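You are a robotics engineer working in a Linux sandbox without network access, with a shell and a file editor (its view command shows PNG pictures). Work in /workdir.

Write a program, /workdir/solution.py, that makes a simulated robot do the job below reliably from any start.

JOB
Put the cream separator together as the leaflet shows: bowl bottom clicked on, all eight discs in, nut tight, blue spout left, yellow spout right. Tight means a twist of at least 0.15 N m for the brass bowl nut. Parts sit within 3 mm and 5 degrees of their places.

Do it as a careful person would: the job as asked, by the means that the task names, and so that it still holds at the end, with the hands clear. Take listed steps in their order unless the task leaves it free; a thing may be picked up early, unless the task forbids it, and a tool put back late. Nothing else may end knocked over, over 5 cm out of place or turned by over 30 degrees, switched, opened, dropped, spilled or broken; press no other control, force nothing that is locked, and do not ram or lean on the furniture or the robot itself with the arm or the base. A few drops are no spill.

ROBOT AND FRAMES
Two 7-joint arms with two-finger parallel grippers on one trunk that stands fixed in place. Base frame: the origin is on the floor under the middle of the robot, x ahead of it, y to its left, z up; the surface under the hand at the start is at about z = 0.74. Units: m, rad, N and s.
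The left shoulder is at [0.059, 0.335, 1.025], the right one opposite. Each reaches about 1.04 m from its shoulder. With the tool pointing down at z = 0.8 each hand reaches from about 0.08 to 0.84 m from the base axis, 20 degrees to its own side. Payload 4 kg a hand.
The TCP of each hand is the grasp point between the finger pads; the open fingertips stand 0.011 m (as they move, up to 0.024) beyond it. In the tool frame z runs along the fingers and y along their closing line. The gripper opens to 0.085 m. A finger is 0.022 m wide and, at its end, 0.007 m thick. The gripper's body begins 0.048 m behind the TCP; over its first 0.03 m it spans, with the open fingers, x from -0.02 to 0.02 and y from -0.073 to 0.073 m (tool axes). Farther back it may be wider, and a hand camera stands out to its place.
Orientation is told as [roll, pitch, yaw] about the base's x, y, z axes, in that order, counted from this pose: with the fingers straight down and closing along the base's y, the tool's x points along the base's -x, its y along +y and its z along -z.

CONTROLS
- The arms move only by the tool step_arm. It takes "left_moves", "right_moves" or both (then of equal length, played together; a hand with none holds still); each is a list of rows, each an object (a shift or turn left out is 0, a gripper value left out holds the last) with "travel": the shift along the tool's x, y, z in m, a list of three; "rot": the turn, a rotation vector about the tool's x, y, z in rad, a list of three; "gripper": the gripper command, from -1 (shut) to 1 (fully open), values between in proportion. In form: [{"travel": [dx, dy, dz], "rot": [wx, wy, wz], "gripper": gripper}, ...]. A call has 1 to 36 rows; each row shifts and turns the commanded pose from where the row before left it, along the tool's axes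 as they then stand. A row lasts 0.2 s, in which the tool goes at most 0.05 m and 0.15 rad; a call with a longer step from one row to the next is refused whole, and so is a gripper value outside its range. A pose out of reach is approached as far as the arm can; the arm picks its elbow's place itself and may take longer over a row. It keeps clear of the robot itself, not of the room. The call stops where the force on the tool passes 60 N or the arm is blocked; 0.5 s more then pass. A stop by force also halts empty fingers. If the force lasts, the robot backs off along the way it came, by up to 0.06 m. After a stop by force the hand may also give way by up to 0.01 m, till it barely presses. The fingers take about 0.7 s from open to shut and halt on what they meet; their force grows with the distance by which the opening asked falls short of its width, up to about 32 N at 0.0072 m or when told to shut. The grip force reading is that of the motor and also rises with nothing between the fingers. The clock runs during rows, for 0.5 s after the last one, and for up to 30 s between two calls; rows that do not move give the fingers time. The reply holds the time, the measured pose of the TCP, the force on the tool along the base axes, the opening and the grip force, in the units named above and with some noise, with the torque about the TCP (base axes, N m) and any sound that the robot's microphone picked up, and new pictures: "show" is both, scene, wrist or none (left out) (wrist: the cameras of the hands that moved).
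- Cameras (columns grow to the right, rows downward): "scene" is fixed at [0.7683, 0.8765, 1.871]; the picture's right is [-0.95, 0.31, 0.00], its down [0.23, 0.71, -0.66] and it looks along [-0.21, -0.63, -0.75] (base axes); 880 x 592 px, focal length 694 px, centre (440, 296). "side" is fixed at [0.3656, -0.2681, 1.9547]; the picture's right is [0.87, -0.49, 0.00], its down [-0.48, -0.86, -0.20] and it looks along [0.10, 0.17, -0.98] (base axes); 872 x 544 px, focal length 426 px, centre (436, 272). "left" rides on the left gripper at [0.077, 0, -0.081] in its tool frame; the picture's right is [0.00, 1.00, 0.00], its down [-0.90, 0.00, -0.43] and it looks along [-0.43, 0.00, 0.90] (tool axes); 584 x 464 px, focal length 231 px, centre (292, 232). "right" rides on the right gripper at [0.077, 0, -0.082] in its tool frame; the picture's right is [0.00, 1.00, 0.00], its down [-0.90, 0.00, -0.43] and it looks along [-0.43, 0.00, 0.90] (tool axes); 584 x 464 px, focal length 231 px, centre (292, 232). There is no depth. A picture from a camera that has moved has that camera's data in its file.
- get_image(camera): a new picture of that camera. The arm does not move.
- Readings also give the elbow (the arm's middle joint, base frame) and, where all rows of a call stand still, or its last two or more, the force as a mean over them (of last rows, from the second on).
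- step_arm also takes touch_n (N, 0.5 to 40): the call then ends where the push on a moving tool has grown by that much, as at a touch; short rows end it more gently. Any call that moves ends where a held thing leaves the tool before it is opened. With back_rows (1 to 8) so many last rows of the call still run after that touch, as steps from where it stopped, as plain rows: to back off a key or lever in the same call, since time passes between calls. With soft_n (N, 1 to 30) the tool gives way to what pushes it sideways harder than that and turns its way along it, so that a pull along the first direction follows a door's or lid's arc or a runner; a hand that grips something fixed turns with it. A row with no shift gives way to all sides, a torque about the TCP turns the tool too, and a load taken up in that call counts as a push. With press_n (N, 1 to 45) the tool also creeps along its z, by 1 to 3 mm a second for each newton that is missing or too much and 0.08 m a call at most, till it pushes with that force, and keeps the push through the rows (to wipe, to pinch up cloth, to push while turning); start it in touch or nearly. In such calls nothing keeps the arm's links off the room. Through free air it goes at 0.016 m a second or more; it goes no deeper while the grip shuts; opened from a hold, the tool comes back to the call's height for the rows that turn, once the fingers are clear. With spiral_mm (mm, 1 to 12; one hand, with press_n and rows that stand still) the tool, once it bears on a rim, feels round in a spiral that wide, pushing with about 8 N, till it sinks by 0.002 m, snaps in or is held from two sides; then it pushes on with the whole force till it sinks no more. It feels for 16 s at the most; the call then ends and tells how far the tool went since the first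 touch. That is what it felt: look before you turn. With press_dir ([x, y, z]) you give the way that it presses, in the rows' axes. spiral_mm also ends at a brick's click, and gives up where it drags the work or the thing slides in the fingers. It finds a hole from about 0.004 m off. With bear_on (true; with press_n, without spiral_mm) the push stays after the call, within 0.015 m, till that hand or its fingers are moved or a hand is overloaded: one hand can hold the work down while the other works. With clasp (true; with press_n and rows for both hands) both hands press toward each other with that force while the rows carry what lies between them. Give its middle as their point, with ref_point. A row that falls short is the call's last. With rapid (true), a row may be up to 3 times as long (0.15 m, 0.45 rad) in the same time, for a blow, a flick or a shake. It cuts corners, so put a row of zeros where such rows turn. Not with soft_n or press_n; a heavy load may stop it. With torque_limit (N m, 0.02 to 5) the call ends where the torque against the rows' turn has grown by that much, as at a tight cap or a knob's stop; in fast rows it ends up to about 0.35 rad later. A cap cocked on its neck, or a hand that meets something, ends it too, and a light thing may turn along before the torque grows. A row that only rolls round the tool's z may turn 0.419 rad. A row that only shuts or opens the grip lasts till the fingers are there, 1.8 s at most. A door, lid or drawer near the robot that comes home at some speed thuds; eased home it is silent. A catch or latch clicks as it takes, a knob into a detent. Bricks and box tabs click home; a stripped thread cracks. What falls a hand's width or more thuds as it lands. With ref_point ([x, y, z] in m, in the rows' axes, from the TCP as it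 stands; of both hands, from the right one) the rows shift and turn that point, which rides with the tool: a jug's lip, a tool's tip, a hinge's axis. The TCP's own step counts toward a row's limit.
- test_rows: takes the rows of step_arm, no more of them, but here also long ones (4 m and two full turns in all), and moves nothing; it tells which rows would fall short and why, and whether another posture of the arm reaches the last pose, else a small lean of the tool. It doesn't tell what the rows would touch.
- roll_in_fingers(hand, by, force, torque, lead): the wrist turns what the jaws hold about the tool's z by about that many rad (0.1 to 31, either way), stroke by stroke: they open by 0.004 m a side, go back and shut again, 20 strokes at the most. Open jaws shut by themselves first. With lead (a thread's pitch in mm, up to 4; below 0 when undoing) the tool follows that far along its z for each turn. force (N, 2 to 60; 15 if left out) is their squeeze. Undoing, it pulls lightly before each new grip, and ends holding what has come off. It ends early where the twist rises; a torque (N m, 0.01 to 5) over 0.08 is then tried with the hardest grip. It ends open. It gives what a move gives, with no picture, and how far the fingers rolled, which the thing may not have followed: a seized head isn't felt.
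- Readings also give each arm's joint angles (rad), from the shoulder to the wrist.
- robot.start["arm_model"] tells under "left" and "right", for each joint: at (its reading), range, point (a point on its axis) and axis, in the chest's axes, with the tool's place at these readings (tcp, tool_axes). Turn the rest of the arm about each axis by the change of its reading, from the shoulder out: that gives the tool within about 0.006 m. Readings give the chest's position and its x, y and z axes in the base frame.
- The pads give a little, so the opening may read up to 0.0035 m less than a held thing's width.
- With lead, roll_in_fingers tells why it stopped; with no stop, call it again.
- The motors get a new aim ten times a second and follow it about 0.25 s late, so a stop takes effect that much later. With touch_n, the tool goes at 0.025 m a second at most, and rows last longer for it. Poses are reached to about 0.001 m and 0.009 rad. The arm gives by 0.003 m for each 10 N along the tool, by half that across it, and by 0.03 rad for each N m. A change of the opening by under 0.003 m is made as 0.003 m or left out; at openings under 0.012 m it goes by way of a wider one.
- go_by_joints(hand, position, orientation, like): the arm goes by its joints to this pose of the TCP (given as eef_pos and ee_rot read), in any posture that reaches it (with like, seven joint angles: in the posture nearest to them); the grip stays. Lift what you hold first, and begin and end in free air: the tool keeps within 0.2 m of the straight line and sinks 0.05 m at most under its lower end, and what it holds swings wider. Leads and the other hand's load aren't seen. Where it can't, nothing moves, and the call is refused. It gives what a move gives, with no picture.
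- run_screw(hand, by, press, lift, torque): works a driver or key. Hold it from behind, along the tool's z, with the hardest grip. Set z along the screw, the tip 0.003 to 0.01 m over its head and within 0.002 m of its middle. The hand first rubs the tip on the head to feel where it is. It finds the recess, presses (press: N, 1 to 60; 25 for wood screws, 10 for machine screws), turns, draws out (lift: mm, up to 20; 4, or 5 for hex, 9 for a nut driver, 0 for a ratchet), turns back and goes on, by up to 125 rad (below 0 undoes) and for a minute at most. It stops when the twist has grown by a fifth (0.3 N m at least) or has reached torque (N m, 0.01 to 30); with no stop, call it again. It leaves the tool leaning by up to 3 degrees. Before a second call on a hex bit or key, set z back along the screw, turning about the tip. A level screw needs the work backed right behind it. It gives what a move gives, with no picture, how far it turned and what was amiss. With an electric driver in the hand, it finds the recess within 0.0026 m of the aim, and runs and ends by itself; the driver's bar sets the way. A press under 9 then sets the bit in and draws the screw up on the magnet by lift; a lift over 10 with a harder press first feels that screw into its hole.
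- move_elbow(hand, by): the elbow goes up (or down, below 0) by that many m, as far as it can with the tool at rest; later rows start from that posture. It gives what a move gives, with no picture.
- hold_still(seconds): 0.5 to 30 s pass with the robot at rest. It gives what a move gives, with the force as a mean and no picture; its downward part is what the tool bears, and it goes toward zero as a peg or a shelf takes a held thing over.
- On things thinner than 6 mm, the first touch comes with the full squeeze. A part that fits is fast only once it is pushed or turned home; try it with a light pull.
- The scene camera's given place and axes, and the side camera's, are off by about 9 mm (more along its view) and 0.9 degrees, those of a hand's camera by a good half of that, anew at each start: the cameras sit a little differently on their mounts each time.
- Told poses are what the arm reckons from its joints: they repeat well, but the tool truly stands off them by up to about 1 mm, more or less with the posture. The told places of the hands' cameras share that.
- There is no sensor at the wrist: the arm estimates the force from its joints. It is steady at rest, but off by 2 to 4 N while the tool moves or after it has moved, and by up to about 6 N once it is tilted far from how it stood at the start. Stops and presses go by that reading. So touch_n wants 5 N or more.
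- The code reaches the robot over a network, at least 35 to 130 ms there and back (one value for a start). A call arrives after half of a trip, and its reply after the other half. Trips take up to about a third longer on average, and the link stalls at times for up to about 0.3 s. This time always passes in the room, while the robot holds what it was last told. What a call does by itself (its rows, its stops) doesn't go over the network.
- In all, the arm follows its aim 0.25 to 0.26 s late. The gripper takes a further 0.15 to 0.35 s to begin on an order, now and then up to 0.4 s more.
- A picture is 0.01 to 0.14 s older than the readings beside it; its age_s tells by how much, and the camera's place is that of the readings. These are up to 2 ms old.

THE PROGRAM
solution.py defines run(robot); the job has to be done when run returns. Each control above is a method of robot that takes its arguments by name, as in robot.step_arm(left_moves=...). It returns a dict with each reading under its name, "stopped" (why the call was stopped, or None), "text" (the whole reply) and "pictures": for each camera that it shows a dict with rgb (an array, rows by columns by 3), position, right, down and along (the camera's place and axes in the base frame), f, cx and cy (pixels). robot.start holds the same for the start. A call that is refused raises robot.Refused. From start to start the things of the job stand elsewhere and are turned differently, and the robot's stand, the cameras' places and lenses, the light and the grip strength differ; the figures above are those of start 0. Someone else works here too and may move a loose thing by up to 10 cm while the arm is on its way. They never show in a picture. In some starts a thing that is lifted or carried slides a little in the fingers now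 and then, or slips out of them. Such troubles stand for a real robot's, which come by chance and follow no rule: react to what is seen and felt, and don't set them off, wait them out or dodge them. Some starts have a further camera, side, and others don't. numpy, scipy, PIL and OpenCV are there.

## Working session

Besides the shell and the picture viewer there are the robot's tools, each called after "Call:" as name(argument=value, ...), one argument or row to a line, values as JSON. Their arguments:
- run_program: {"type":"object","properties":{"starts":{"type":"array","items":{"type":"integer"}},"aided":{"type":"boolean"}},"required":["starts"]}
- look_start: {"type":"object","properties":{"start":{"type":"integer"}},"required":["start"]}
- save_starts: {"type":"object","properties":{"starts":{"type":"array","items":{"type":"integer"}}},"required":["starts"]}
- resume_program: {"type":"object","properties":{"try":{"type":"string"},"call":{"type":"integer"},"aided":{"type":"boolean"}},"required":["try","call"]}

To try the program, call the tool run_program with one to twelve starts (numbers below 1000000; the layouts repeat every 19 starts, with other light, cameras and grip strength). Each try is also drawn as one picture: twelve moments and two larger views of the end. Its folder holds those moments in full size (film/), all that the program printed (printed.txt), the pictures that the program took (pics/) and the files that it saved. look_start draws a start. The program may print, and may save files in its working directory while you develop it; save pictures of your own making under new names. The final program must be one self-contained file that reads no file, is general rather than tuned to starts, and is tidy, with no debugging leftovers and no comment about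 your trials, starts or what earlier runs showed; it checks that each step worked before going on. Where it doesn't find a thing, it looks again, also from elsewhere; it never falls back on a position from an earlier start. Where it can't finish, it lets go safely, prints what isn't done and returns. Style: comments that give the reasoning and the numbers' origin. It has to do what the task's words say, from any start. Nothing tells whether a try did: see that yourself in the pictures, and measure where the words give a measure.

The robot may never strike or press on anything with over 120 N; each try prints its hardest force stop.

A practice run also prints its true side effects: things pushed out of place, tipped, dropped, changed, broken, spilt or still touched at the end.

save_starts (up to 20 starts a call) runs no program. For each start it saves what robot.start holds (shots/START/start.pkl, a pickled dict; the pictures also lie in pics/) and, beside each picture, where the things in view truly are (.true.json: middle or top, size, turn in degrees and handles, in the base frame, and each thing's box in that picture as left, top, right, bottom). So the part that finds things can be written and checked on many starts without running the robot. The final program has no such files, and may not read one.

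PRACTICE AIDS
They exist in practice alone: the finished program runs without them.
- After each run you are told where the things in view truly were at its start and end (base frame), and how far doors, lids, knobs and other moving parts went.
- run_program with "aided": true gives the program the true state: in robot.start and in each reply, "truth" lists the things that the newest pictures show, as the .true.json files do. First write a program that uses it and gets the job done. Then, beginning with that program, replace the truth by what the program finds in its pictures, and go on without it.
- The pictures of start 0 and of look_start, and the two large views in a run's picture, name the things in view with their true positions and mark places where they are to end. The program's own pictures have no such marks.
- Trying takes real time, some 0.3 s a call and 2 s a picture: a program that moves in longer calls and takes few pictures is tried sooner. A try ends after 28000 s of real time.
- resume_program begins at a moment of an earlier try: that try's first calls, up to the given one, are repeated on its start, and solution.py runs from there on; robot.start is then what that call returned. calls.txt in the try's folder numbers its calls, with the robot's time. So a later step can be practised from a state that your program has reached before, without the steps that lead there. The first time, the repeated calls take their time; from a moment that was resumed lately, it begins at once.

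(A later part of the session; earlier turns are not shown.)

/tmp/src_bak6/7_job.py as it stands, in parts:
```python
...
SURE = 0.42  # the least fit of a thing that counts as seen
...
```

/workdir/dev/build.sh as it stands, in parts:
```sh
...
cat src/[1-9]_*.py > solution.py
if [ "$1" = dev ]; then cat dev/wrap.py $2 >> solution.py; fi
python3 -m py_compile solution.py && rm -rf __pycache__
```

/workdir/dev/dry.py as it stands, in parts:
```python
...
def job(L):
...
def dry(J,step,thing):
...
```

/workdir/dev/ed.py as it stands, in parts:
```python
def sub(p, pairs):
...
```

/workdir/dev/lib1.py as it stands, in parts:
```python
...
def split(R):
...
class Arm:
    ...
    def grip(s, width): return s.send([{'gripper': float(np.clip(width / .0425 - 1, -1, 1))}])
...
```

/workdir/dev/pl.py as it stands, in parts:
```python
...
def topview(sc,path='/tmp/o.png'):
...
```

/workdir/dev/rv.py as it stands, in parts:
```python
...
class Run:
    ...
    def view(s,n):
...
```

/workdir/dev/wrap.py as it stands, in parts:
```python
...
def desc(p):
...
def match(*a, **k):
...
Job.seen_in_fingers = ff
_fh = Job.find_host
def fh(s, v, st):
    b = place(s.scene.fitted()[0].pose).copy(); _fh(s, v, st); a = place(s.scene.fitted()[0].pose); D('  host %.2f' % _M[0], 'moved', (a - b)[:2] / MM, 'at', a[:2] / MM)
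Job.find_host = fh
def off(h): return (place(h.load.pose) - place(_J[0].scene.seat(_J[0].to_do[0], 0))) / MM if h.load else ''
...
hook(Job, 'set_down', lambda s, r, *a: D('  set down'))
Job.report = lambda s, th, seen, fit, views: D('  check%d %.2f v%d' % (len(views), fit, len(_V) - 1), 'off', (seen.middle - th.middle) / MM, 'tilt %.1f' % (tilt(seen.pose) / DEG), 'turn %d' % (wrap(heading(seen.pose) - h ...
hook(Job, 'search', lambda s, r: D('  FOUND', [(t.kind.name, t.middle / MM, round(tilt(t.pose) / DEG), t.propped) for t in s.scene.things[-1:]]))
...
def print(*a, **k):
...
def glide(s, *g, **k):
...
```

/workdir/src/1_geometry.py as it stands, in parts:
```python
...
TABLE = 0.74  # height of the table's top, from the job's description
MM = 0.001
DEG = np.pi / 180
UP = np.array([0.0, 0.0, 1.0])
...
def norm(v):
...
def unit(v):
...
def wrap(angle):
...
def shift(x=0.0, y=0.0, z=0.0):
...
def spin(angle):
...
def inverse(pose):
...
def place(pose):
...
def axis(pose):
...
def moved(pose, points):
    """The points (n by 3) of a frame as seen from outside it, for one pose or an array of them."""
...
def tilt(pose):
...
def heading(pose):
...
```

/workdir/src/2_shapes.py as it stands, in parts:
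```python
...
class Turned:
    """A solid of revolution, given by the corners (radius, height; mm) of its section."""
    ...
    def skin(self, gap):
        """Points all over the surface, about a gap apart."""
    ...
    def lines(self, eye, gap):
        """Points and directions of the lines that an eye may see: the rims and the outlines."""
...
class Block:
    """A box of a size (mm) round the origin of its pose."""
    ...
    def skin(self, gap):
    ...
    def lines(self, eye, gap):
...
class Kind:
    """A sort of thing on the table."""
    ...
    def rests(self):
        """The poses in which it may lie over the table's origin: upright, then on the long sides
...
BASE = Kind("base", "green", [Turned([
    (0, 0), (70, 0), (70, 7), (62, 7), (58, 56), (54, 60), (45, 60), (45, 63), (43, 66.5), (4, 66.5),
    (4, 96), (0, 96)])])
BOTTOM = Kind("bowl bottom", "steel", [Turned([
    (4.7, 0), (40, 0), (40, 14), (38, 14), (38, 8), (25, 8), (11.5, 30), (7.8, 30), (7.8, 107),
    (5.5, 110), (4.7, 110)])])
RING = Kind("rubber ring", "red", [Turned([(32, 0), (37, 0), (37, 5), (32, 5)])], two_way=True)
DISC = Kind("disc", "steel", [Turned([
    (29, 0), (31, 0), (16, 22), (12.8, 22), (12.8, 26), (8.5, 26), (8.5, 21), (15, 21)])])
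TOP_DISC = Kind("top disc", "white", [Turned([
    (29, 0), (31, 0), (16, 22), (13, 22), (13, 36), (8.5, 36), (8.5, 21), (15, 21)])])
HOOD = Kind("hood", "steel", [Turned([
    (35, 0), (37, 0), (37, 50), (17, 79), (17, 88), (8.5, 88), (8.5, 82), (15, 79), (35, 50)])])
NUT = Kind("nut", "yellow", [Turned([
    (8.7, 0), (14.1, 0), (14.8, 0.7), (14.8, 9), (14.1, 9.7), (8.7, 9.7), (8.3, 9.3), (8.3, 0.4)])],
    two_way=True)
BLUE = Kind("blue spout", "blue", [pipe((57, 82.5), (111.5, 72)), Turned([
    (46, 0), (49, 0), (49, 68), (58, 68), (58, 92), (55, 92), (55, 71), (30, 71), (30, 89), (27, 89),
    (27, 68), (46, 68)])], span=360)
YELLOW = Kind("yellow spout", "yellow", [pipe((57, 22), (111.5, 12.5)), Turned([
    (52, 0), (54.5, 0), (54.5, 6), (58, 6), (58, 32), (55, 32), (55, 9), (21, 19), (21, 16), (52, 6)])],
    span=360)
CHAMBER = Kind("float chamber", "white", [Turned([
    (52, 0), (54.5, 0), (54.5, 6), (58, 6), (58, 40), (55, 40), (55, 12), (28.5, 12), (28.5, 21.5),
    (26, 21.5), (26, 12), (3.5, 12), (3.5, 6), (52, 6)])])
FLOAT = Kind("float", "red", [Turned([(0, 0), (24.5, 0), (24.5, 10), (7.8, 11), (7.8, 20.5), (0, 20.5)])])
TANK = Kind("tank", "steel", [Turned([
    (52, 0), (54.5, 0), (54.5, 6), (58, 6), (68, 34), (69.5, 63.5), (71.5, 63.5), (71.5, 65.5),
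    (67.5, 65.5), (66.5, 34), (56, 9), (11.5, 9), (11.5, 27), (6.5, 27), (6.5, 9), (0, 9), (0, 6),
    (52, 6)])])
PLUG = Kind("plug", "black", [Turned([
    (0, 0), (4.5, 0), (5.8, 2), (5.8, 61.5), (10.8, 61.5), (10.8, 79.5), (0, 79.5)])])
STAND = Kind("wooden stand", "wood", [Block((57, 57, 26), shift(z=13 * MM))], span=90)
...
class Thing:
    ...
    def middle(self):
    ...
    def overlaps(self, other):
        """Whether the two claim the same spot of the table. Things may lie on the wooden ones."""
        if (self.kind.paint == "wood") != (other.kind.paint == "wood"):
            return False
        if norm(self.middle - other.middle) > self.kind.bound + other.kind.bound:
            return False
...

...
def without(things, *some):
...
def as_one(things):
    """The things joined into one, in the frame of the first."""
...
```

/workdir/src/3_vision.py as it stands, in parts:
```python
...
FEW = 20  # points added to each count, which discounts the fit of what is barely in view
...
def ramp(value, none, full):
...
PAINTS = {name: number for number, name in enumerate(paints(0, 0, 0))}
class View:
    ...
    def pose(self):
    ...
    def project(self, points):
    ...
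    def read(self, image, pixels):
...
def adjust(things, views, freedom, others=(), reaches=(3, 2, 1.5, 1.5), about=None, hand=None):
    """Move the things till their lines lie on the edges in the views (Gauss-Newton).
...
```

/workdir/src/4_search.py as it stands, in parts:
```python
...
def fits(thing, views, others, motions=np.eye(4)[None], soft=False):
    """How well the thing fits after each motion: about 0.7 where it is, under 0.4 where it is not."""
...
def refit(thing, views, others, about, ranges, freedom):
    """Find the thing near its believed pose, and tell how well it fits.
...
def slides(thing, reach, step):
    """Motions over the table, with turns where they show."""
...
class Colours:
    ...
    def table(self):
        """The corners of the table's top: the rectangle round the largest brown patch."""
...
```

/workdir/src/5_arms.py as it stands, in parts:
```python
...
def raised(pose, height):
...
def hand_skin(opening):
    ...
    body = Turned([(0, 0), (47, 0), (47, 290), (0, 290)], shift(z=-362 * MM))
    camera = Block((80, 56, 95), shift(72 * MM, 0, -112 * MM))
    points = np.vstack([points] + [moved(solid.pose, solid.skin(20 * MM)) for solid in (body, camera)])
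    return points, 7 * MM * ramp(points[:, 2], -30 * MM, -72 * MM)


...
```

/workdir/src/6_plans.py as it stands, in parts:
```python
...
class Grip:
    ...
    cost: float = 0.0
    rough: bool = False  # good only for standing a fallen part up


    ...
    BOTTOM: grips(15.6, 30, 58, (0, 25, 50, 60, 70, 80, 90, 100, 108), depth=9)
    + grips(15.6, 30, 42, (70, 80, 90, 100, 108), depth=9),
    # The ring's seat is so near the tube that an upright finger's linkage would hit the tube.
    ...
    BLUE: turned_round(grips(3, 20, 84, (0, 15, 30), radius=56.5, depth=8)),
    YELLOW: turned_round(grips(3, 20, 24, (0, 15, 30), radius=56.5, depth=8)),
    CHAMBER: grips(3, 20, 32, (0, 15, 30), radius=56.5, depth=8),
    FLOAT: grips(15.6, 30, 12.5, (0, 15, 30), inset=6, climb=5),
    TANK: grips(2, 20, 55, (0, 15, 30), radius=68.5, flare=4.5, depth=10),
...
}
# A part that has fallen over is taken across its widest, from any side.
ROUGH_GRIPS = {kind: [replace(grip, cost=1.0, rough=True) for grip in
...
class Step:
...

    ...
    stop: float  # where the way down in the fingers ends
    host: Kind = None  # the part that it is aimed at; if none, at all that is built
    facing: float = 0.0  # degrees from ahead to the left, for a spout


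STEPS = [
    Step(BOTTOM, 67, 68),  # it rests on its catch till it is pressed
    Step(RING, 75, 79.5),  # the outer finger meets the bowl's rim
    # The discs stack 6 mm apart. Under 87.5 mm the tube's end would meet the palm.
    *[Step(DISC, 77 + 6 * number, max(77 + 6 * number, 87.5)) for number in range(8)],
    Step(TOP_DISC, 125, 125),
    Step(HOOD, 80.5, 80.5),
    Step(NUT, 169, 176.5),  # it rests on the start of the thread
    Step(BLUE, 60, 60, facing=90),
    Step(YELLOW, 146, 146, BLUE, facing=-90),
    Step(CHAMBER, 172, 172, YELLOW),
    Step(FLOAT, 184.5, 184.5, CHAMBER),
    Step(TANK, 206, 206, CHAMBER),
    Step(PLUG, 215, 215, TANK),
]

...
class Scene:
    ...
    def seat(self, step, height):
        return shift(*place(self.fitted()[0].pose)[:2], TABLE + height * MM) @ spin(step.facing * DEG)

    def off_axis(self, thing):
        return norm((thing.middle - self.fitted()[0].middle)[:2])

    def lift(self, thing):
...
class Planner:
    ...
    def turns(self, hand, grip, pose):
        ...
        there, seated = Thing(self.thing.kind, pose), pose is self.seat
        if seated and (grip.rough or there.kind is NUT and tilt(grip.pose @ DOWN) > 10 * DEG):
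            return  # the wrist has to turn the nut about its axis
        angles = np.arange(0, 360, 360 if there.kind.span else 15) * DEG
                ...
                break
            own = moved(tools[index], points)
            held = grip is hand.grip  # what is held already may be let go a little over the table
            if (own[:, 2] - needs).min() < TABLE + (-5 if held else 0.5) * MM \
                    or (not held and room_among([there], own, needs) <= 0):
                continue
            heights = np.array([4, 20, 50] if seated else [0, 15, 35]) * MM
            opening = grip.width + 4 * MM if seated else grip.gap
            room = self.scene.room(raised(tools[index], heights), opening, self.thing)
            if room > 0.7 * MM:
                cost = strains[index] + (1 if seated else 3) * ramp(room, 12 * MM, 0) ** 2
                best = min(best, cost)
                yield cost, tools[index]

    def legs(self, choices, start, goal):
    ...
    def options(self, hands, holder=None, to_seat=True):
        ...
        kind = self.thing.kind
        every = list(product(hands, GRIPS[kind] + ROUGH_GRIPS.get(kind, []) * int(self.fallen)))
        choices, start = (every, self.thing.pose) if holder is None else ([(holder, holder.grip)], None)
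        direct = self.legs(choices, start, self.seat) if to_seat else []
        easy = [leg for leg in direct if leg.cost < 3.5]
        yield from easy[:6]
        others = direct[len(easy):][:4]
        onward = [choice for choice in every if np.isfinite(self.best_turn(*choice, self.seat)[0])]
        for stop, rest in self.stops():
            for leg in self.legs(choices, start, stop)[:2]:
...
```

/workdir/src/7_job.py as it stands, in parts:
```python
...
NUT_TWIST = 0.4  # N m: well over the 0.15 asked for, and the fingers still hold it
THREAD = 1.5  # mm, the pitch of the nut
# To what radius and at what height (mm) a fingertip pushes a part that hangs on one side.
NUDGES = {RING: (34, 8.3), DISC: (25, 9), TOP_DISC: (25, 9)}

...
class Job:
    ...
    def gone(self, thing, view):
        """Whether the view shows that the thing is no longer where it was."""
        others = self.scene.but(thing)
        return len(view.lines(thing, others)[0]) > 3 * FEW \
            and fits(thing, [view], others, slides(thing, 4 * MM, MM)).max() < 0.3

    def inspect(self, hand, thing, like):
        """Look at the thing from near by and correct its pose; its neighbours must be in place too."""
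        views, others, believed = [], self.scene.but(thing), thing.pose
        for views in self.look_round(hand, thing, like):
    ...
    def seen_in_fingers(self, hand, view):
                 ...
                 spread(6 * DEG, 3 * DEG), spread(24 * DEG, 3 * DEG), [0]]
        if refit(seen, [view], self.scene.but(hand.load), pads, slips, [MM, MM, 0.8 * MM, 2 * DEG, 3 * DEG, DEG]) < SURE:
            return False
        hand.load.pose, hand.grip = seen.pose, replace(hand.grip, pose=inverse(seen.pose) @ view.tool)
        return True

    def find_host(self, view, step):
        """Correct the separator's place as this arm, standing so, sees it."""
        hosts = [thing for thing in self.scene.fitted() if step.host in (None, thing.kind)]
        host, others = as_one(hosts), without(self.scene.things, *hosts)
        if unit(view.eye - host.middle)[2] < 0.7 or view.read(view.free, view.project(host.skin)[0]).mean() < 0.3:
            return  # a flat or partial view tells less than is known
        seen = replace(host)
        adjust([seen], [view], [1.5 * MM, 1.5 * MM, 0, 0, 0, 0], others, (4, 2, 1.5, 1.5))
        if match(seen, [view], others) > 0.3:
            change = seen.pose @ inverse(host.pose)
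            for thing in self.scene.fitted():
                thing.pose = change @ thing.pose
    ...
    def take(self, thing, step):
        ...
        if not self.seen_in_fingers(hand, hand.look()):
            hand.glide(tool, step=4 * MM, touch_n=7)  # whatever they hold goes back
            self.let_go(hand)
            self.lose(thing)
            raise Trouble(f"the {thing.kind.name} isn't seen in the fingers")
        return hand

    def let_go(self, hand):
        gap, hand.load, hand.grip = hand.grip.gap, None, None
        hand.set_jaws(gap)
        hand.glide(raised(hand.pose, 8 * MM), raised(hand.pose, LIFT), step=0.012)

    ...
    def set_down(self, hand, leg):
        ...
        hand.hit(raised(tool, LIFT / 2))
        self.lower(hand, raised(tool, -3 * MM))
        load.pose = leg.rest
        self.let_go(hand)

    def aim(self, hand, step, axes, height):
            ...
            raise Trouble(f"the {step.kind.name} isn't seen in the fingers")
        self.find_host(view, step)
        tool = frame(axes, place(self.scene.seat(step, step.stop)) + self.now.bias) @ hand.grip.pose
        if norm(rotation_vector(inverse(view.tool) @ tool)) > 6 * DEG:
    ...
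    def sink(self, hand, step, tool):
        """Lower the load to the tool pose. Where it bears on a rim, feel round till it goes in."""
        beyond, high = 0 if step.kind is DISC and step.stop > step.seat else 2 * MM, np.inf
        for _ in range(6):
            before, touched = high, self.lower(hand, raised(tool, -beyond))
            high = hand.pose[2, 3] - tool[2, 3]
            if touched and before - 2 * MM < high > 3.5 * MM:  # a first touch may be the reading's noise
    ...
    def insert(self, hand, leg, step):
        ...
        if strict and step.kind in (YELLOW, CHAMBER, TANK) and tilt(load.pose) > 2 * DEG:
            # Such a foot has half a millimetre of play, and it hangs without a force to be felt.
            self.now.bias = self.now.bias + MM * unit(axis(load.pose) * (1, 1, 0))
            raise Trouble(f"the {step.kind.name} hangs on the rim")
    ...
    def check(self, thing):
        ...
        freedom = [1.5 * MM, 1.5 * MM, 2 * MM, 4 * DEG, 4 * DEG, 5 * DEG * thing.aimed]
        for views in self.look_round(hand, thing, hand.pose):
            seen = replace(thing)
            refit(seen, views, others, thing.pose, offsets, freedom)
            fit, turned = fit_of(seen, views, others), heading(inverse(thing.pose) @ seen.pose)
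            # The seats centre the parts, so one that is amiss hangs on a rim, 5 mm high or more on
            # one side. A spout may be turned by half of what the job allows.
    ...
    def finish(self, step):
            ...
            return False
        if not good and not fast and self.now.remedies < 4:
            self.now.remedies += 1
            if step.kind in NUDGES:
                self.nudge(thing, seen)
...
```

```bash
cd /workdir; cp -r src /tmp/src_bak8
cat > /tmp/e.py <<'E'
exec(open('/workdir/dev/ed.py').read())
sub('src/2_shapes.py',[
('''FLOAT = Kind("float", "red", [Turned([(0, 0), (24.5, 0), (24.5, 10), (7.8, 11), (7.8, 20.5), (0, 20.5)])])
''','''FLOAT = Kind("float", "red", [Turned([
    (0, 0), (22.8, 0), (24.8, 2), (24.8, 10), (22.8, 12), (7.8, 12), (7.8, 20), (6.8, 21), (0, 21)])])
'''),
('''(5.8, 61.5), (10.8, 61.5), (10.8, 79.5), (0, 79.5)])])''','''(5.8, 61), (10.1, 61), (10.8, 61.7), (10.8, 78), (8.9, 80), (0, 80)])])'''),
('''        """Whether the two claim the same spot of the table. Things may lie on the wooden ones."""
        if (self.kind.paint == "wood") != (other.kind.paint == "wood"):
            return False
''','''        """Whether the two claim the same spot of the table. Things may lie on the wooden ones,
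        and stand under what is fitted on the base."""
        if (self.kind.paint == "wood") != (other.kind.paint == "wood") or other.fitted and other.kind is not BASE:
            return False
'''),
])
sub('src/5_arms.py',[
('''    camera = Block((80, 56, 95), shift(72 * MM, 0, -112 * MM))
    points = np.vstack([points] + [moved(solid.pose, solid.skin(20 * MM)) for solid in (body, camera)])
''','''    knuckles = Block((28, 124 + 0.15 * opening / MM, 34), shift(z=-83 * MM))
    camera = Block((80, 56, 95), shift(72 * MM, 0, -112 * MM))
    points = np.vstack([points] + [moved(solid.pose, solid.skin(20 * MM)) for solid in (body, knuckles, camera)])
'''),
('return points, 7 * MM * ramp','return points, 6 * MM * ramp'),
])
sub('src/6_plans.py',[
('''    rough: bool = False  # good only for standing a fallen part up
''','''    rough: bool = False  # good only for putting the part on the table

    @property
    def slack(self):
        """The opening for letting go in the seat, where there is little room. The gripper gets to
        one under 12 mm only by way of a wider one."""
        return min(self.gap, max(self.width + 8 * MM, 12.5 * MM))
'''),
('grips(15.6, 30, 42, (70','grips(15.6, 30, 48, (70'),
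('grips(3, 20, 24, (0, 15, 30), radius=56.5, depth=8)','grips(3, 20, 25, (0, 15, 30), radius=56.5, depth=8)'),
('FLOAT: grips(15.6, 30, 12.5, (0, 15, 30), inset=6, climb=5)','FLOAT: grips(15.6, 30, 14, (0, 15, 30), inset=6, climb=3)'),
('''    host: Kind = None  # the part that it is aimed at; if none, at all that is built
''','''    press: float  # how much farther the hand is aimed, to make sure
    host: Kind = None  # the loose part that it sits on
'''),
('''    Step(BOTTOM, 67, 68),  # it rests on its catch till it is pressed
    Step(RING, 75, 79.5),  # the outer finger meets the bowl's rim
    # The discs stack 6 mm apart. Under 87.5 mm the tube's end would meet the palm.
    *[Step(DISC, 77 + 6 * number, max(77 + 6 * number, 87.5)) for number in range(8)],
    Step(TOP_DISC, 125, 125),
    Step(HOOD, 80.5, 80.5),
    Step(NUT, 169, 176.5),  # it rests on the start of the thread
    Step(BLUE, 60, 60, facing=90),
    Step(YELLOW, 146, 146, BLUE, facing=-90),
    Step(CHAMBER, 172, 172, YELLOW),
    Step(FLOAT, 184.5, 184.5, CHAMBER),
    Step(TANK, 206, 206, CHAMBER),
    Step(PLUG, 215, 215, TANK),
''','''    Step(BOTTOM, 67, 68, 2),  # it rests on its catch till it is pressed
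    Step(RING, 75, 79.5, 2),  # the outer finger meets the bowl's rim
    # The discs stack 6 mm apart. Under 87.5 mm the tube's end would meet the palm.
    *[Step(DISC, seat, 87.5, 0) for seat in (77, 83)],
    *[Step(DISC, seat, seat, 2) for seat in range(89, 120, 6)],
    Step(TOP_DISC, 125, 125, 2),
    Step(HOOD, 80.5, 80.5, 2),
    Step(NUT, 169, 176.5, 2),  # it rests on the start of the thread
    # The rest sit loosely on each other, and a hand that still pressed would drag them as it opens.
    Step(BLUE, 60, 60, 0, BASE, facing=90),
    Step(YELLOW, 146, 146, 0, BLUE, facing=-90),
    Step(CHAMBER, 172, 172, 0, YELLOW),
    Step(FLOAT, 184.5, 184.5, 0, CHAMBER),
    Step(TANK, 206, 206, 0, CHAMBER),
    Step(PLUG, 215, 215, 0, TANK),
'''),
('    host: Kind = None  # the loose part that it sits on','    host: Kind = None  # what it sits on, if it does so loosely'),
('''        return shift(*place(self.fitted()[0].pose)[:2], TABLE + height * MM) @ spin(step.facing * DEG)

    def off_axis(self, thing):
        return norm((thing.middle - self.fitted()[0].middle)[:2])
''','''        """The part's pose at a height. A loose one has 1.5 mm of play on its host; half of that
        is used to bring it nearer to the base's axis, so that offsets don't add up."""
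        off = sum((self.offset(thing) for thing in self.fitted() if thing.kind is step.host), np.zeros(3))
        off -= unit(off) * min(norm(off), 0.7 * MM)
        return shift(*(place(self.fitted()[0].pose) + off)[:2], TABLE + height * MM) @ spin(step.facing * DEG)

    def offset(self, thing):
        """The level way from the base's axis to the thing's middle."""
        return (thing.middle - self.fitted()[0].middle) * (1, 1, 0)

    def off_axis(self, thing):
        return norm(self.offset(thing))
'''),
('''            own = moved(tools[index], points)
            held = grip is hand.grip  # what is held already may be let go a little over the table
            if (own[:, 2] - needs).min() < TABLE + (-5 if held else 0.5) * MM \\
                    or (not held and room_among([there], own, needs) <= 0):
                continue
            heights = np.array([4, 20, 50] if seated else [0, 15, 35]) * MM
            opening = grip.width + 4 * MM if seated else grip.gap
            room = self.scene.room(raised(tools[index], heights), opening, self.thing)
            if room > 0.7 * MM:
                cost = strains[index] + (1 if seated else 3) * ramp(room, 12 * MM, 0) ** 2
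''','''            own = moved(tools[index], points)
            held = grip is hand.grip  # what is held already may be let go a little over the table
            if (own[:, 2] - needs).min() < TABLE + (-5 if held else 0.5) * MM \\
                    or (not held and room_among([there], own, needs) <= 0):
                continue
            # The hand comes and goes straight up, past whatever of the thing overhangs the grip.
            passing = room_among([there], own + np.arange(8, 81, 8)[:, None, None] * MM * UP, needs)
            heights = np.array([4, 20, 50] if seated else [0, 15, 35]) * MM
            room = self.scene.room(raised(tools[index], heights), grip.slack if seated else grip.gap, self.thing)
            if room > 0.7 * MM and (held or passing > 2.5 * MM):
                cost = strains[index] + (1 if seated else 3) * ramp(room, 12 * MM, 0) ** 2 \\
                    + 3 * ramp(passing, 3.5 * MM, 0)
'''),
('''        every = list(product(hands, GRIPS[kind] + ROUGH_GRIPS.get(kind, []) * int(self.fallen)))
        choices, start = (every, self.thing.pose) if holder is None else ([(holder, holder.grip)], None)
        direct = self.legs(choices, start, self.seat) if to_seat else []
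''','''        every = list(product(hands, GRIPS[kind] + ROUGH_GRIPS.get(kind, [])))
        choices, start = (every, self.thing.pose) if holder is None else ([(holder, holder.grip)], None)
        direct = self.legs([choice for choice in choices if to_seat and not choice[1].rough], start, self.seat)
'''),
('''        onward = [choice for choice in every if np.isfinite(self.best_turn(*choice, self.seat)[0])]
''','''        onward = [(hand, grip) for hand, grip in every
                  if not grip.rough and np.isfinite(self.best_turn(hand, grip, self.seat)[0])]
'''),
('''        if seated and (grip.rough or there.kind is NUT and tilt(grip.pose @ DOWN) > 10 * DEG):
''','''        if seated and there.kind is NUT and tilt(grip.pose @ DOWN) > 10 * DEG:
'''),
('# A part that has fallen over is taken across its widest, from any side.','# A part that has fallen over or stands hemmed in is taken across its widest, from any side.'),
])
sub('src/7_job.py',[
('''        others = self.scene.but(thing)
        return len(view.lines(thing, others)[0]) > 3 * FEW \\
            and fits(thing, [view], others, slides(thing, 4 * MM, MM)).max() < 0.3
''','''        others = self.scene.but(thing)
        points = view.lines(thing, others)[0]
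        if len(points) < 3 * FEW or fits(thing, [view], others, slides(thing, 4 * MM, MM)).max() > 0.3:
            return False
        # The black plug may show no edges, as in front of the dark base.
        return thing.kind is not PLUG or view.read(view.paints, view.project(points)[0])[:, PAINTS["table"]].mean() > 128
'''),
('''        if refit(seen, [view], self.scene.but(hand.load), pads, slips, [MM, MM, 0.8 * MM, 2 * DEG, 3 * DEG, DEG]) < SURE:
            return False
''','''        freedom, believed = [MM, MM, 0.8 * MM, 2 * DEG, 3 * DEG, DEG], seen.skin
        fit = refit(seen, [view], self.scene.but(hand.load), pads, slips, freedom)
        # The fingers hide much of a small part; a faint fit will do where it bears out the belief.
        if fit < (0.27 if norm(seen.skin - believed).max() < 2.5 * MM else SURE):
            return False
'''),
('''    def find_host(self, view, step):
        """Correct the separator's place as this arm, standing so, sees it."""
        hosts = [thing for thing in self.scene.fitted() if step.host in (None, thing.kind)]
        host, others = as_one(hosts), without(self.scene.things, *hosts)
        if unit(view.eye - host.middle)[2] < 0.7 or view.read(view.free, view.project(host.skin)[0]).mean() < 0.3:
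            return  # a flat or partial view tells less than is known
        seen = replace(host)
        adjust([seen], [view], [1.5 * MM, 1.5 * MM, 0, 0, 0, 0], others, (4, 2, 1.5, 1.5))
        if match(seen, [view], others) > 0.3:
            change = seen.pose @ inverse(host.pose)
''','''    def find_separator(self, views, kinds):
        """Correct the separator's place as this arm, standing so, sees its parts of these kinds."""
        parts = [thing for thing in self.scene.fitted() if thing.kind in kinds]
        whole, others = as_one(parts), without(self.scene.things, *parts)
        # A flat or partial view tells less than is known.
        views = [view for view in views if unit(view.eye - whole.middle)[2] > 0.7
                 and view.read(view.free, view.project(whole.skin)[0]).mean() > 0.3]
        seen = replace(whole)
        adjust([seen], views, [1.5 * MM, 1.5 * MM, 0, 0, 0, 0], others, (4, 2, 1.5, 1.5))
        if match(seen, views, others) > 0.3:
            change = seen.pose @ inverse(whole.pose)
'''),
('''        self.find_host(view, step)
''','''        self.find_separator([view], [BASE, *GRIPS] if step.host in (None, BASE) else [step.host])
'''),
('''            hand.glide(tool, step=4 * MM, touch_n=7)  # whatever they hold goes back
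            self.let_go(hand)
''','''            hand.glide(tool, step=4 * MM, touch_n=7)  # whatever they hold goes back
            self.let_go(hand, grip.gap)
'''),
('''    def let_go(self, hand):
        gap, hand.load, hand.grip = hand.grip.gap, None, None
        hand.set_jaws(gap)
''','''    def let_go(self, hand, opening):
        hand.load = hand.grip = None
        hand.set_jaws(opening)
'''),
('''        self.lower(hand, raised(tool, -3 * MM))
        load.pose = leg.rest
        self.let_go(hand)
''','''        self.lower(hand, raised(tool, -2 * MM))
        hand.glide(raised(hand.pose, 1.5 * MM))  # fingers that press would drag it as they open
        load.pose = leg.rest
        self.let_go(hand, hand.grip.gap)
'''),
('''        beyond, high = 0 if step.kind is DISC and step.stop > step.seat else 2 * MM, np.inf
        for _ in range(6):
            before, touched = high, self.lower(hand, raised(tool, -beyond))
''','''        high = np.inf
        for _ in range(6):
            before, touched = high, self.lower(hand, raised(tool, -step.press * MM))
'''),
('''            # Such a foot has half a millimetre of play, and it hangs without a force to be felt.
''','''            # Such a part tilts in the fingers when it hangs, without a force to be felt.
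'''),
('''        for views in self.look_round(hand, thing, hand.pose):
            seen = replace(thing)
''','''        for views in self.look_round(hand, thing, hand.pose):
            if thing.kind in (BLUE, YELLOW):  # the bowl shows through its hole, and marks the axis
                self.find_separator(views, [BOTTOM, HOOD, NUT])
            seen = replace(thing)
'''),
('''            self.let_go(hand)

    def finish''','''            self.let_go(hand, hand.grip.slack)

    def finish'''),
('''        if not good and not fast and self.now.remedies < 4:
            self.now.remedies += 1
''','''        if good and step.host:
            thing.pose = shift(*seen.middle[:2], thing.pose[2, 3]) @ spin(heading(seen.pose))
            if self.scene.off_axis(thing) > OFF_AXIS and self.now.remedies < 2 and step.kind is not PLUG:
                good, self.now.bias = False, self.now.bias - 0.6 * self.scene.offset(thing)
        if not good and not fast and self.now.remedies < 4:
            self.now.remedies += 1
'''),
('''THREAD = 1.5  # mm, the pitch of the nut
''','''THREAD = 1.5  # mm, the pitch of the nut
OFF_AXIS = 1.9 * MM  # the 3 mm that the job allows, less twice the error of seeing it
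'''),
])
sub('dev/wrap.py',[
('''_fh = Job.find_host
def fh(s, v, st):''','''_fh = Job.find_separator
def fh(s, v, st):'''),
('Job.find_host = fh','Job.find_separator = fh'),
("'off', (seen.middle - th.middle) / MM,","'off', (seen.middle - th.middle) / MM, 'axis', s.scene.offset(seen)[:2] / MM,"),
])
E
python3 /tmp/e.py && time python3 dev/dry.py
```

```text
0 ottom:r2.6 ring:l0.7 disc:l0.7 hood:r0.7 nut:r0.3 spout:r0.0 spout:r0.0 amber:r0.3 float:NONE tank:r0.0 plug:r0.3 5s
1 ottom:r0.7 ring:r0.7 disc:r0.4 hood:l0.6 nut:r0.0 spout:r0.0 spout:r0.0 amber:r0.0 float:r0.0 tank:r0.0 plug:r1.1 7s
2 ottom:r3.0 ring:l0.7 disc:l0.5 hood:l0.7 nut:l1.6>0>r0.0 spout:r0.1 spout:r0.0 amber:r0.6 float:r1.4 tank:r0.0 plug:r0.3 6s
3 ottom:l3.0 ring:l0.7 disc:l0.4 hood:l0.4 nut:l0.4 spout:l0.3 spout:r0.3 amber:r0.1 float:r1.1 tank:r0.6 plug:r0.9 7s
4 ottom:l0.0 ring:l0.7 disc:l0.0 hood:l0.1 nut:l0.0 spout:r0.1 spout:r0.0 amber:r0.0 float:r0.1 tank:r0.0 plug:l2.2 8s
5 ottom:r2.8 ring:l0.7 disc:l0.4 hood:l0.4 nut:r0.5 spout:r0.0 spout:r0.1 amber:r0.3 float:r0.5 tank:r0.0 plug:r0.3 7s
6 ottom:l0.0 ring:l0.7 disc:l0.0 hood:l0.0 nut:r0.0 spout:r0.5 spout:r0.2 amber:r0.0 float:r0.1 tank:r0.0 plug:r0.3 8s
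7 ottom:r2.0 ring:l0.7 disc:l0.0 hood:l0.1 nut:l0.0 spout:l0.3 spout:r0.4 amber:r0.3 float:r2.9>0>l0.0 tank:r0.0 plug:r0.2 11s
8 ottom:l1.1 ring:r0.7 disc:l0.1 hood:l0.3 nut:l0.0 spout:r0.0 spout:r0.0 amber:r0.0 float:r0.0 tank:r0.0 plug:r1.0 8s
10 ottom:l2.4 ring:l0.7 disc:l0.0 hood:l0.0 nut:l0.0 spout:l0.0 spout:r0.2 amber:r0.0 float:r0.3 tank:r0.0 plug:l1.7 8s
11 ottom:r0.9 ring:l0.7 disc:l0.4 hood:l0.4 nut:l0.3 spout:l0.2 spout:r0.4 amber:r0.1 float:r0.6 tank:r0.1 plug:l0.7 6s
12 ottom:l2.7 ring:l0.7 disc:l0.1 hood:l0.3 nut:r0.0 spout:r0.0 spout:r0.4 amber:r0.0 float:r0.1 tank:r0.0 plug:l2.6 8s
13 ottom:l1.7 ring:l0.7 disc:l0.0 hood:l0.5 nut:l0.0 spout:r0.0 spout:r0.0 amber:r0.0 float:r0.1 tank:r0.0 plug:r0.2 7s
14 ottom:r5.2>25>r0.0 ring:l0.7 disc:l0.7 hood:r0.6 nut:r0.0 spout:r0.0 spout:r0.3 amber:r0.4 float:r0.6 tank:r0.0 plug:r0.3 8s
15 ottom:r2.9 ring:l0.7 disc:l0.0 hood:l0.1 nut:l0.0 spout:l0.5 spout:r0.0 amber:r0.2 float:r0.0 tank:r0.0 plug:r3.1>0>r0.2 12s
16 ottom:r3.2 ring:l0.7 disc:l0.4 hood:r0.7 nut:r0.1 spout:r0.5 spout:r0.0 amber:r0.0 float:r0.0 tank:r0.1 plug:r2.2 8s
17 ottom:l0.0 ring:l0.7 disc:l0.0 hood:l0.0 nut:l0.0 spout:l0.0 spout:r0.1 amber:r0.2 float:r0.6 tank:r0.0 plug:r0.6 7s
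18 ottom:l0.0 ring:l0.7 disc:l0.4 hood:l0.7 nut:l0.3 spout:l0.3 spout:r0.4 amber:r0.6 float:r0.3 tank:r0.1 plug:r1.4 6s
real	2m27.271s
user	2m27.087s
sys	0m0.288s
```

```bash
cd /workdir; cat > /tmp/t1.py <<'E'
exec(open('/workdir/dev/dry.py').read().split("if __name__")[0])
ims=[]
for L in (0,2,3,5,7,10,12,14,15,16):
    J=job(L); sc=J.scene; b=sc.loose(BOTTOM)[0]; P=Planner(sc,b,STEPS[0])
    print(L,'bottom',b.middle*1000,'dir %d'%(np.arctan2(*axis(b.pose)[1::-1])/DEG),'base',place(sc.fitted()[0].pose)*1000)
    for leg in islice(P.options(J.hands),2):
        pts,needs=hand_skin(.03); own=moved(leg.start,pts)
        print('   ',leg.hand.side,'%.1f'%leg.cost,desc(leg.start),desc(leg.end),'g%.1f'%leg.grip.cost,'strain %.1f %.1f'%(leg.hand.strain(leg.start),leg.hand.strain(leg.end)),'room %.1f pass %.1f'%(sc.room(raised(leg.start,np.array([0,.015,.035])),.03,b)*1000,room_among([b], own + np.arange(8, 81, 8)[:, None, None] * MM * UP, needs)*1000),leg.rest is None)
    if L==14: topview(sc)
E
python3 /tmp/t1.py
```

```text
0 bottom [746.2  11.9 764.4] dir -105 base [ 636.8 -130.5  740. ]
    right 2.6 (0.745,0.009,0.778 f74 l39) (0.630,-0.118,0.861 f119 l70) g2.4 strain 0.1 0.1 room 20.0 pass 4.3 True
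    right 3.1 (0.742,-0.002,0.773 f74 l49) (0.640,-0.143,0.874 f-75 l59) g2.7 strain 0.1 0.1 room 8.6 pass 7.0 True
2 bottom [728.9 -20.7 764.4] dir -91 base [638.1 -80.3 740. ]
    right 3.0 (0.729,-0.019,0.781 f-91 l19) (0.623,-0.084,0.856 f15 l89) g0.6 strain 0.8 0.2 room 3.9 pass 5.1 True
    right 4.0 (0.729,-0.019,0.781 f-91 l19) (0.599,-0.401,0.781 f45 l19) g0.6 strain 0.8 0.0 room 3.9 pass 5.1 False
3 bottom [695.2 147.1 764.4] dir 117 base [637.7  19.2 740. ]
    left 3.0 (0.689,0.150,0.778 f121 l17) (0.623,0.019,0.863 f0 l100) g2.1 strain 0.8 0.1 room 10.6 pass 4.0 True
    left 3.2 (0.691,0.148,0.778 f-62 l41) (0.641,0.033,0.861 f75 l70) g2.4 strain 0.0 0.1 room 17.5 pass 2.8 True
5 bottom [686.4 -25.4 764.4] dir -114 base [587.3 -79.8 740. ]
    right 2.8 (0.687,-0.034,0.777 f-111 l24) (0.583,-0.094,0.866 f75 l89) g1.8 strain 0.7 0.2 room 13.0 pass 5.0 True
    right 3.0 (0.688,-0.022,0.782 f-114 l9) (0.560,-0.336,0.782 f-90 l9) g0.9 strain 0.8 0.2 room 17.1 pass 5.6 False
7 bottom [635.2 132.4 764.4] dir 154 base [537.  -30.1 740. ]
    right 2.0 (0.624,0.133,0.776 f155 l32) (0.530,-0.043,0.869 f59 l80) g1.5 strain 0.4 0.1 room 9.8 pass 4.0 True
    right 2.3 (0.631,0.130,0.778 f154 l41) (0.530,-0.042,0.861 f59 l70) g0.0 strain 0.3 0.0 room 4.1 pass 2.8 True
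10 bottom [580.2 197.8 764.4] dir 105 base [487.8  69.6 740. ]
    left 2.4 (0.582,0.206,0.777 f103 l24) (0.484,0.084,0.866 f-75 l90) g1.8 strain 0.4 0.2 room 12.3 pass 5.0 True
    left 2.7 (0.579,0.201,0.778 f-74 l39) (0.495,0.082,0.861 f59 l70) g2.4 strain 0.2 0.1 room 19.7 pass 4.3 True
12 bottom [663.7  71.5 764.4] dir 32 base [537.  -79.9 740. ]
    left 2.7 (0.666,0.077,0.778 f35 l17) (0.530,-0.067,0.863 f-59 l100) g2.1 strain 0.0 0.5 room 20.0 pass 4.0 True
    left 3.5 (0.660,0.069,0.782 f32 l9) (0.750,-0.225,0.805 f-53 l75) g0.9 strain 0.2 0.0 room 18.6 pass 5.6 False
14 bottom [755.1 -68.6 764.4] dir -19 base [ 636.9 -129.4  740. ]
    right 5.2 (0.757,-0.073,0.778 f-24 l14) (0.493,0.408,0.811 f52 l83) g2.4 strain 0.4 0.0 room 20.0 pass 3.5 False
    right 5.3 (0.757,-0.073,0.778 f-24 l14) (0.480,0.414,0.812 f89 l82) g2.4 strain 0.4 0.0 room 20.0 pass 3.5 False
15 bottom [657.   98.3 764.4] dir -29 base [538.2 -30.3 740. ]
    right 2.9 (0.660,0.092,0.778 f-33 l17) (0.525,-0.023,0.863 f-30 l99) g2.1 strain 0.3 0.5 room 16.3 pass 4.0 True
    left 3.2 (0.660,0.092,0.778 f-33 l17) (0.523,-0.030,0.863 f0 l100) g2.1 strain 0.2 0.9 room 16.3 pass 4.0 True
16 bottom [696.3  62.  764.4] dir -165 base [588.  -80.2 740. ]
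    right 3.2 (0.693,0.061,0.778 f14 l39) (0.592,-0.094,0.861 f-75 l70) g2.4 strain 0.0 0.1 room 6.4 pass 4.3 True
    left 3.4 (0.693,0.065,0.778 f14 l41) (0.574,-0.084,0.861 f-165 l70) g2.4 strain 0.0 0.4 room 10.3 pass 2.8 True
```

View /tmp/o.png

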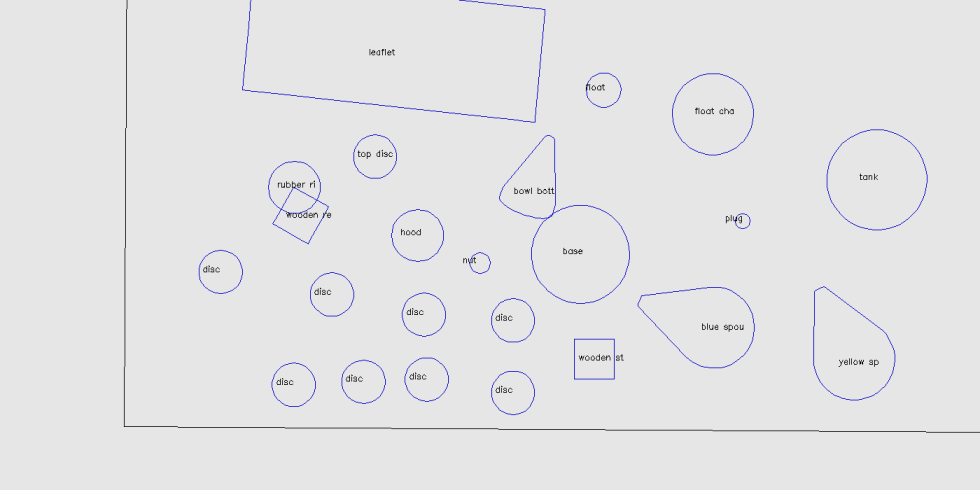

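```bash
cd /workdir; grep -n "STOP\|YELLOW\|!!\|FOUND\|heard" runs/024_start49/dev.txt | cut -c1-170 | uniq -f1 | head -30; tail -3 runs/024_start49/calls.txt; python3 - <<'E'
exec(open('/workdir/dev/rv.py').read())
for k in (BOTTOM,DISC,TOP_DISC,HOOD,NUT,BLUE,YELLOW,CHAMBER,FLOAT,TANK,PLUG): print(k.name,[round(tilt(p)/DEG) for p in k.rests()],'com %.0f'%(k.skin[:,2].mean()*1000),len(k.skin))
E
```

```text
12:[152|815]      ['heard: snap']
122:[639|1617] !! hood: stopped in row 4 (left hand): the held thing left the tool; the commanded pose is now the measured one
123:[657|1651]   FOUND [('hood', array([520.6, 432.3, 775.5]), 118, False)]
124:[657|1662] HOOD left c3.1 (0.514,0.431,0.782 f14 l27) (0.706,0.260,0.783 f0 l77) STOP tilt 117>12>0
127:[691|1702]   held left c3.1 (0.514,0.431,0.817 f15 l27) (0.704,0.260,0.784 f0 l77) STOP tilt 118>12>0
166:[1035|2821] YELLOW SPOUT right c0.4 (0.528,-0.499,0.780 f64 l0) (0.595,-0.016,0.926 f-49 l0) seat
170:[1058|2845]      ['heard: thud', 'stopped in row 11 (right hand): the held thing left the tool; the commanded pose is now the measured one']
171:[1058|2845] !! yellow spout: stopped in row 11 (right hand): the held thing left the tool; the commanded pose is now the measured one
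172:[1071|2856]   FOUND [('yellow spout', array([ 506.6, -321.9,  756. ]), 180, False)]
173:[1071|2857] !! yellow spout: no way found to bring the yellow spout to its place
201:[1071|2866] !! Gave up: the yellow spout wouldn't go in. Not done: yellow spout, float chamber, float, tank, plug
589 1071.6 s step_arm
590 1071.8 s get_image
591 1085.9 s step_arm
bowl bottom [0, 109] com 28 673
disc [0, 124, 180] com 12 277
top disc [0, 117, 180] com 15 325
hood [0, 118, 180, 90] com 42 1007
nut [0, 90] com 5 128
blue spout [0, 180] com 56 2045
yellow spout [0, 180] com 15 1207
float chamber [0, 180, 90] com 16 1297
float [0, 151, 180] com 8 234
tank [0, 180] com 29 2077
plug [0, 85] com 47 166
```

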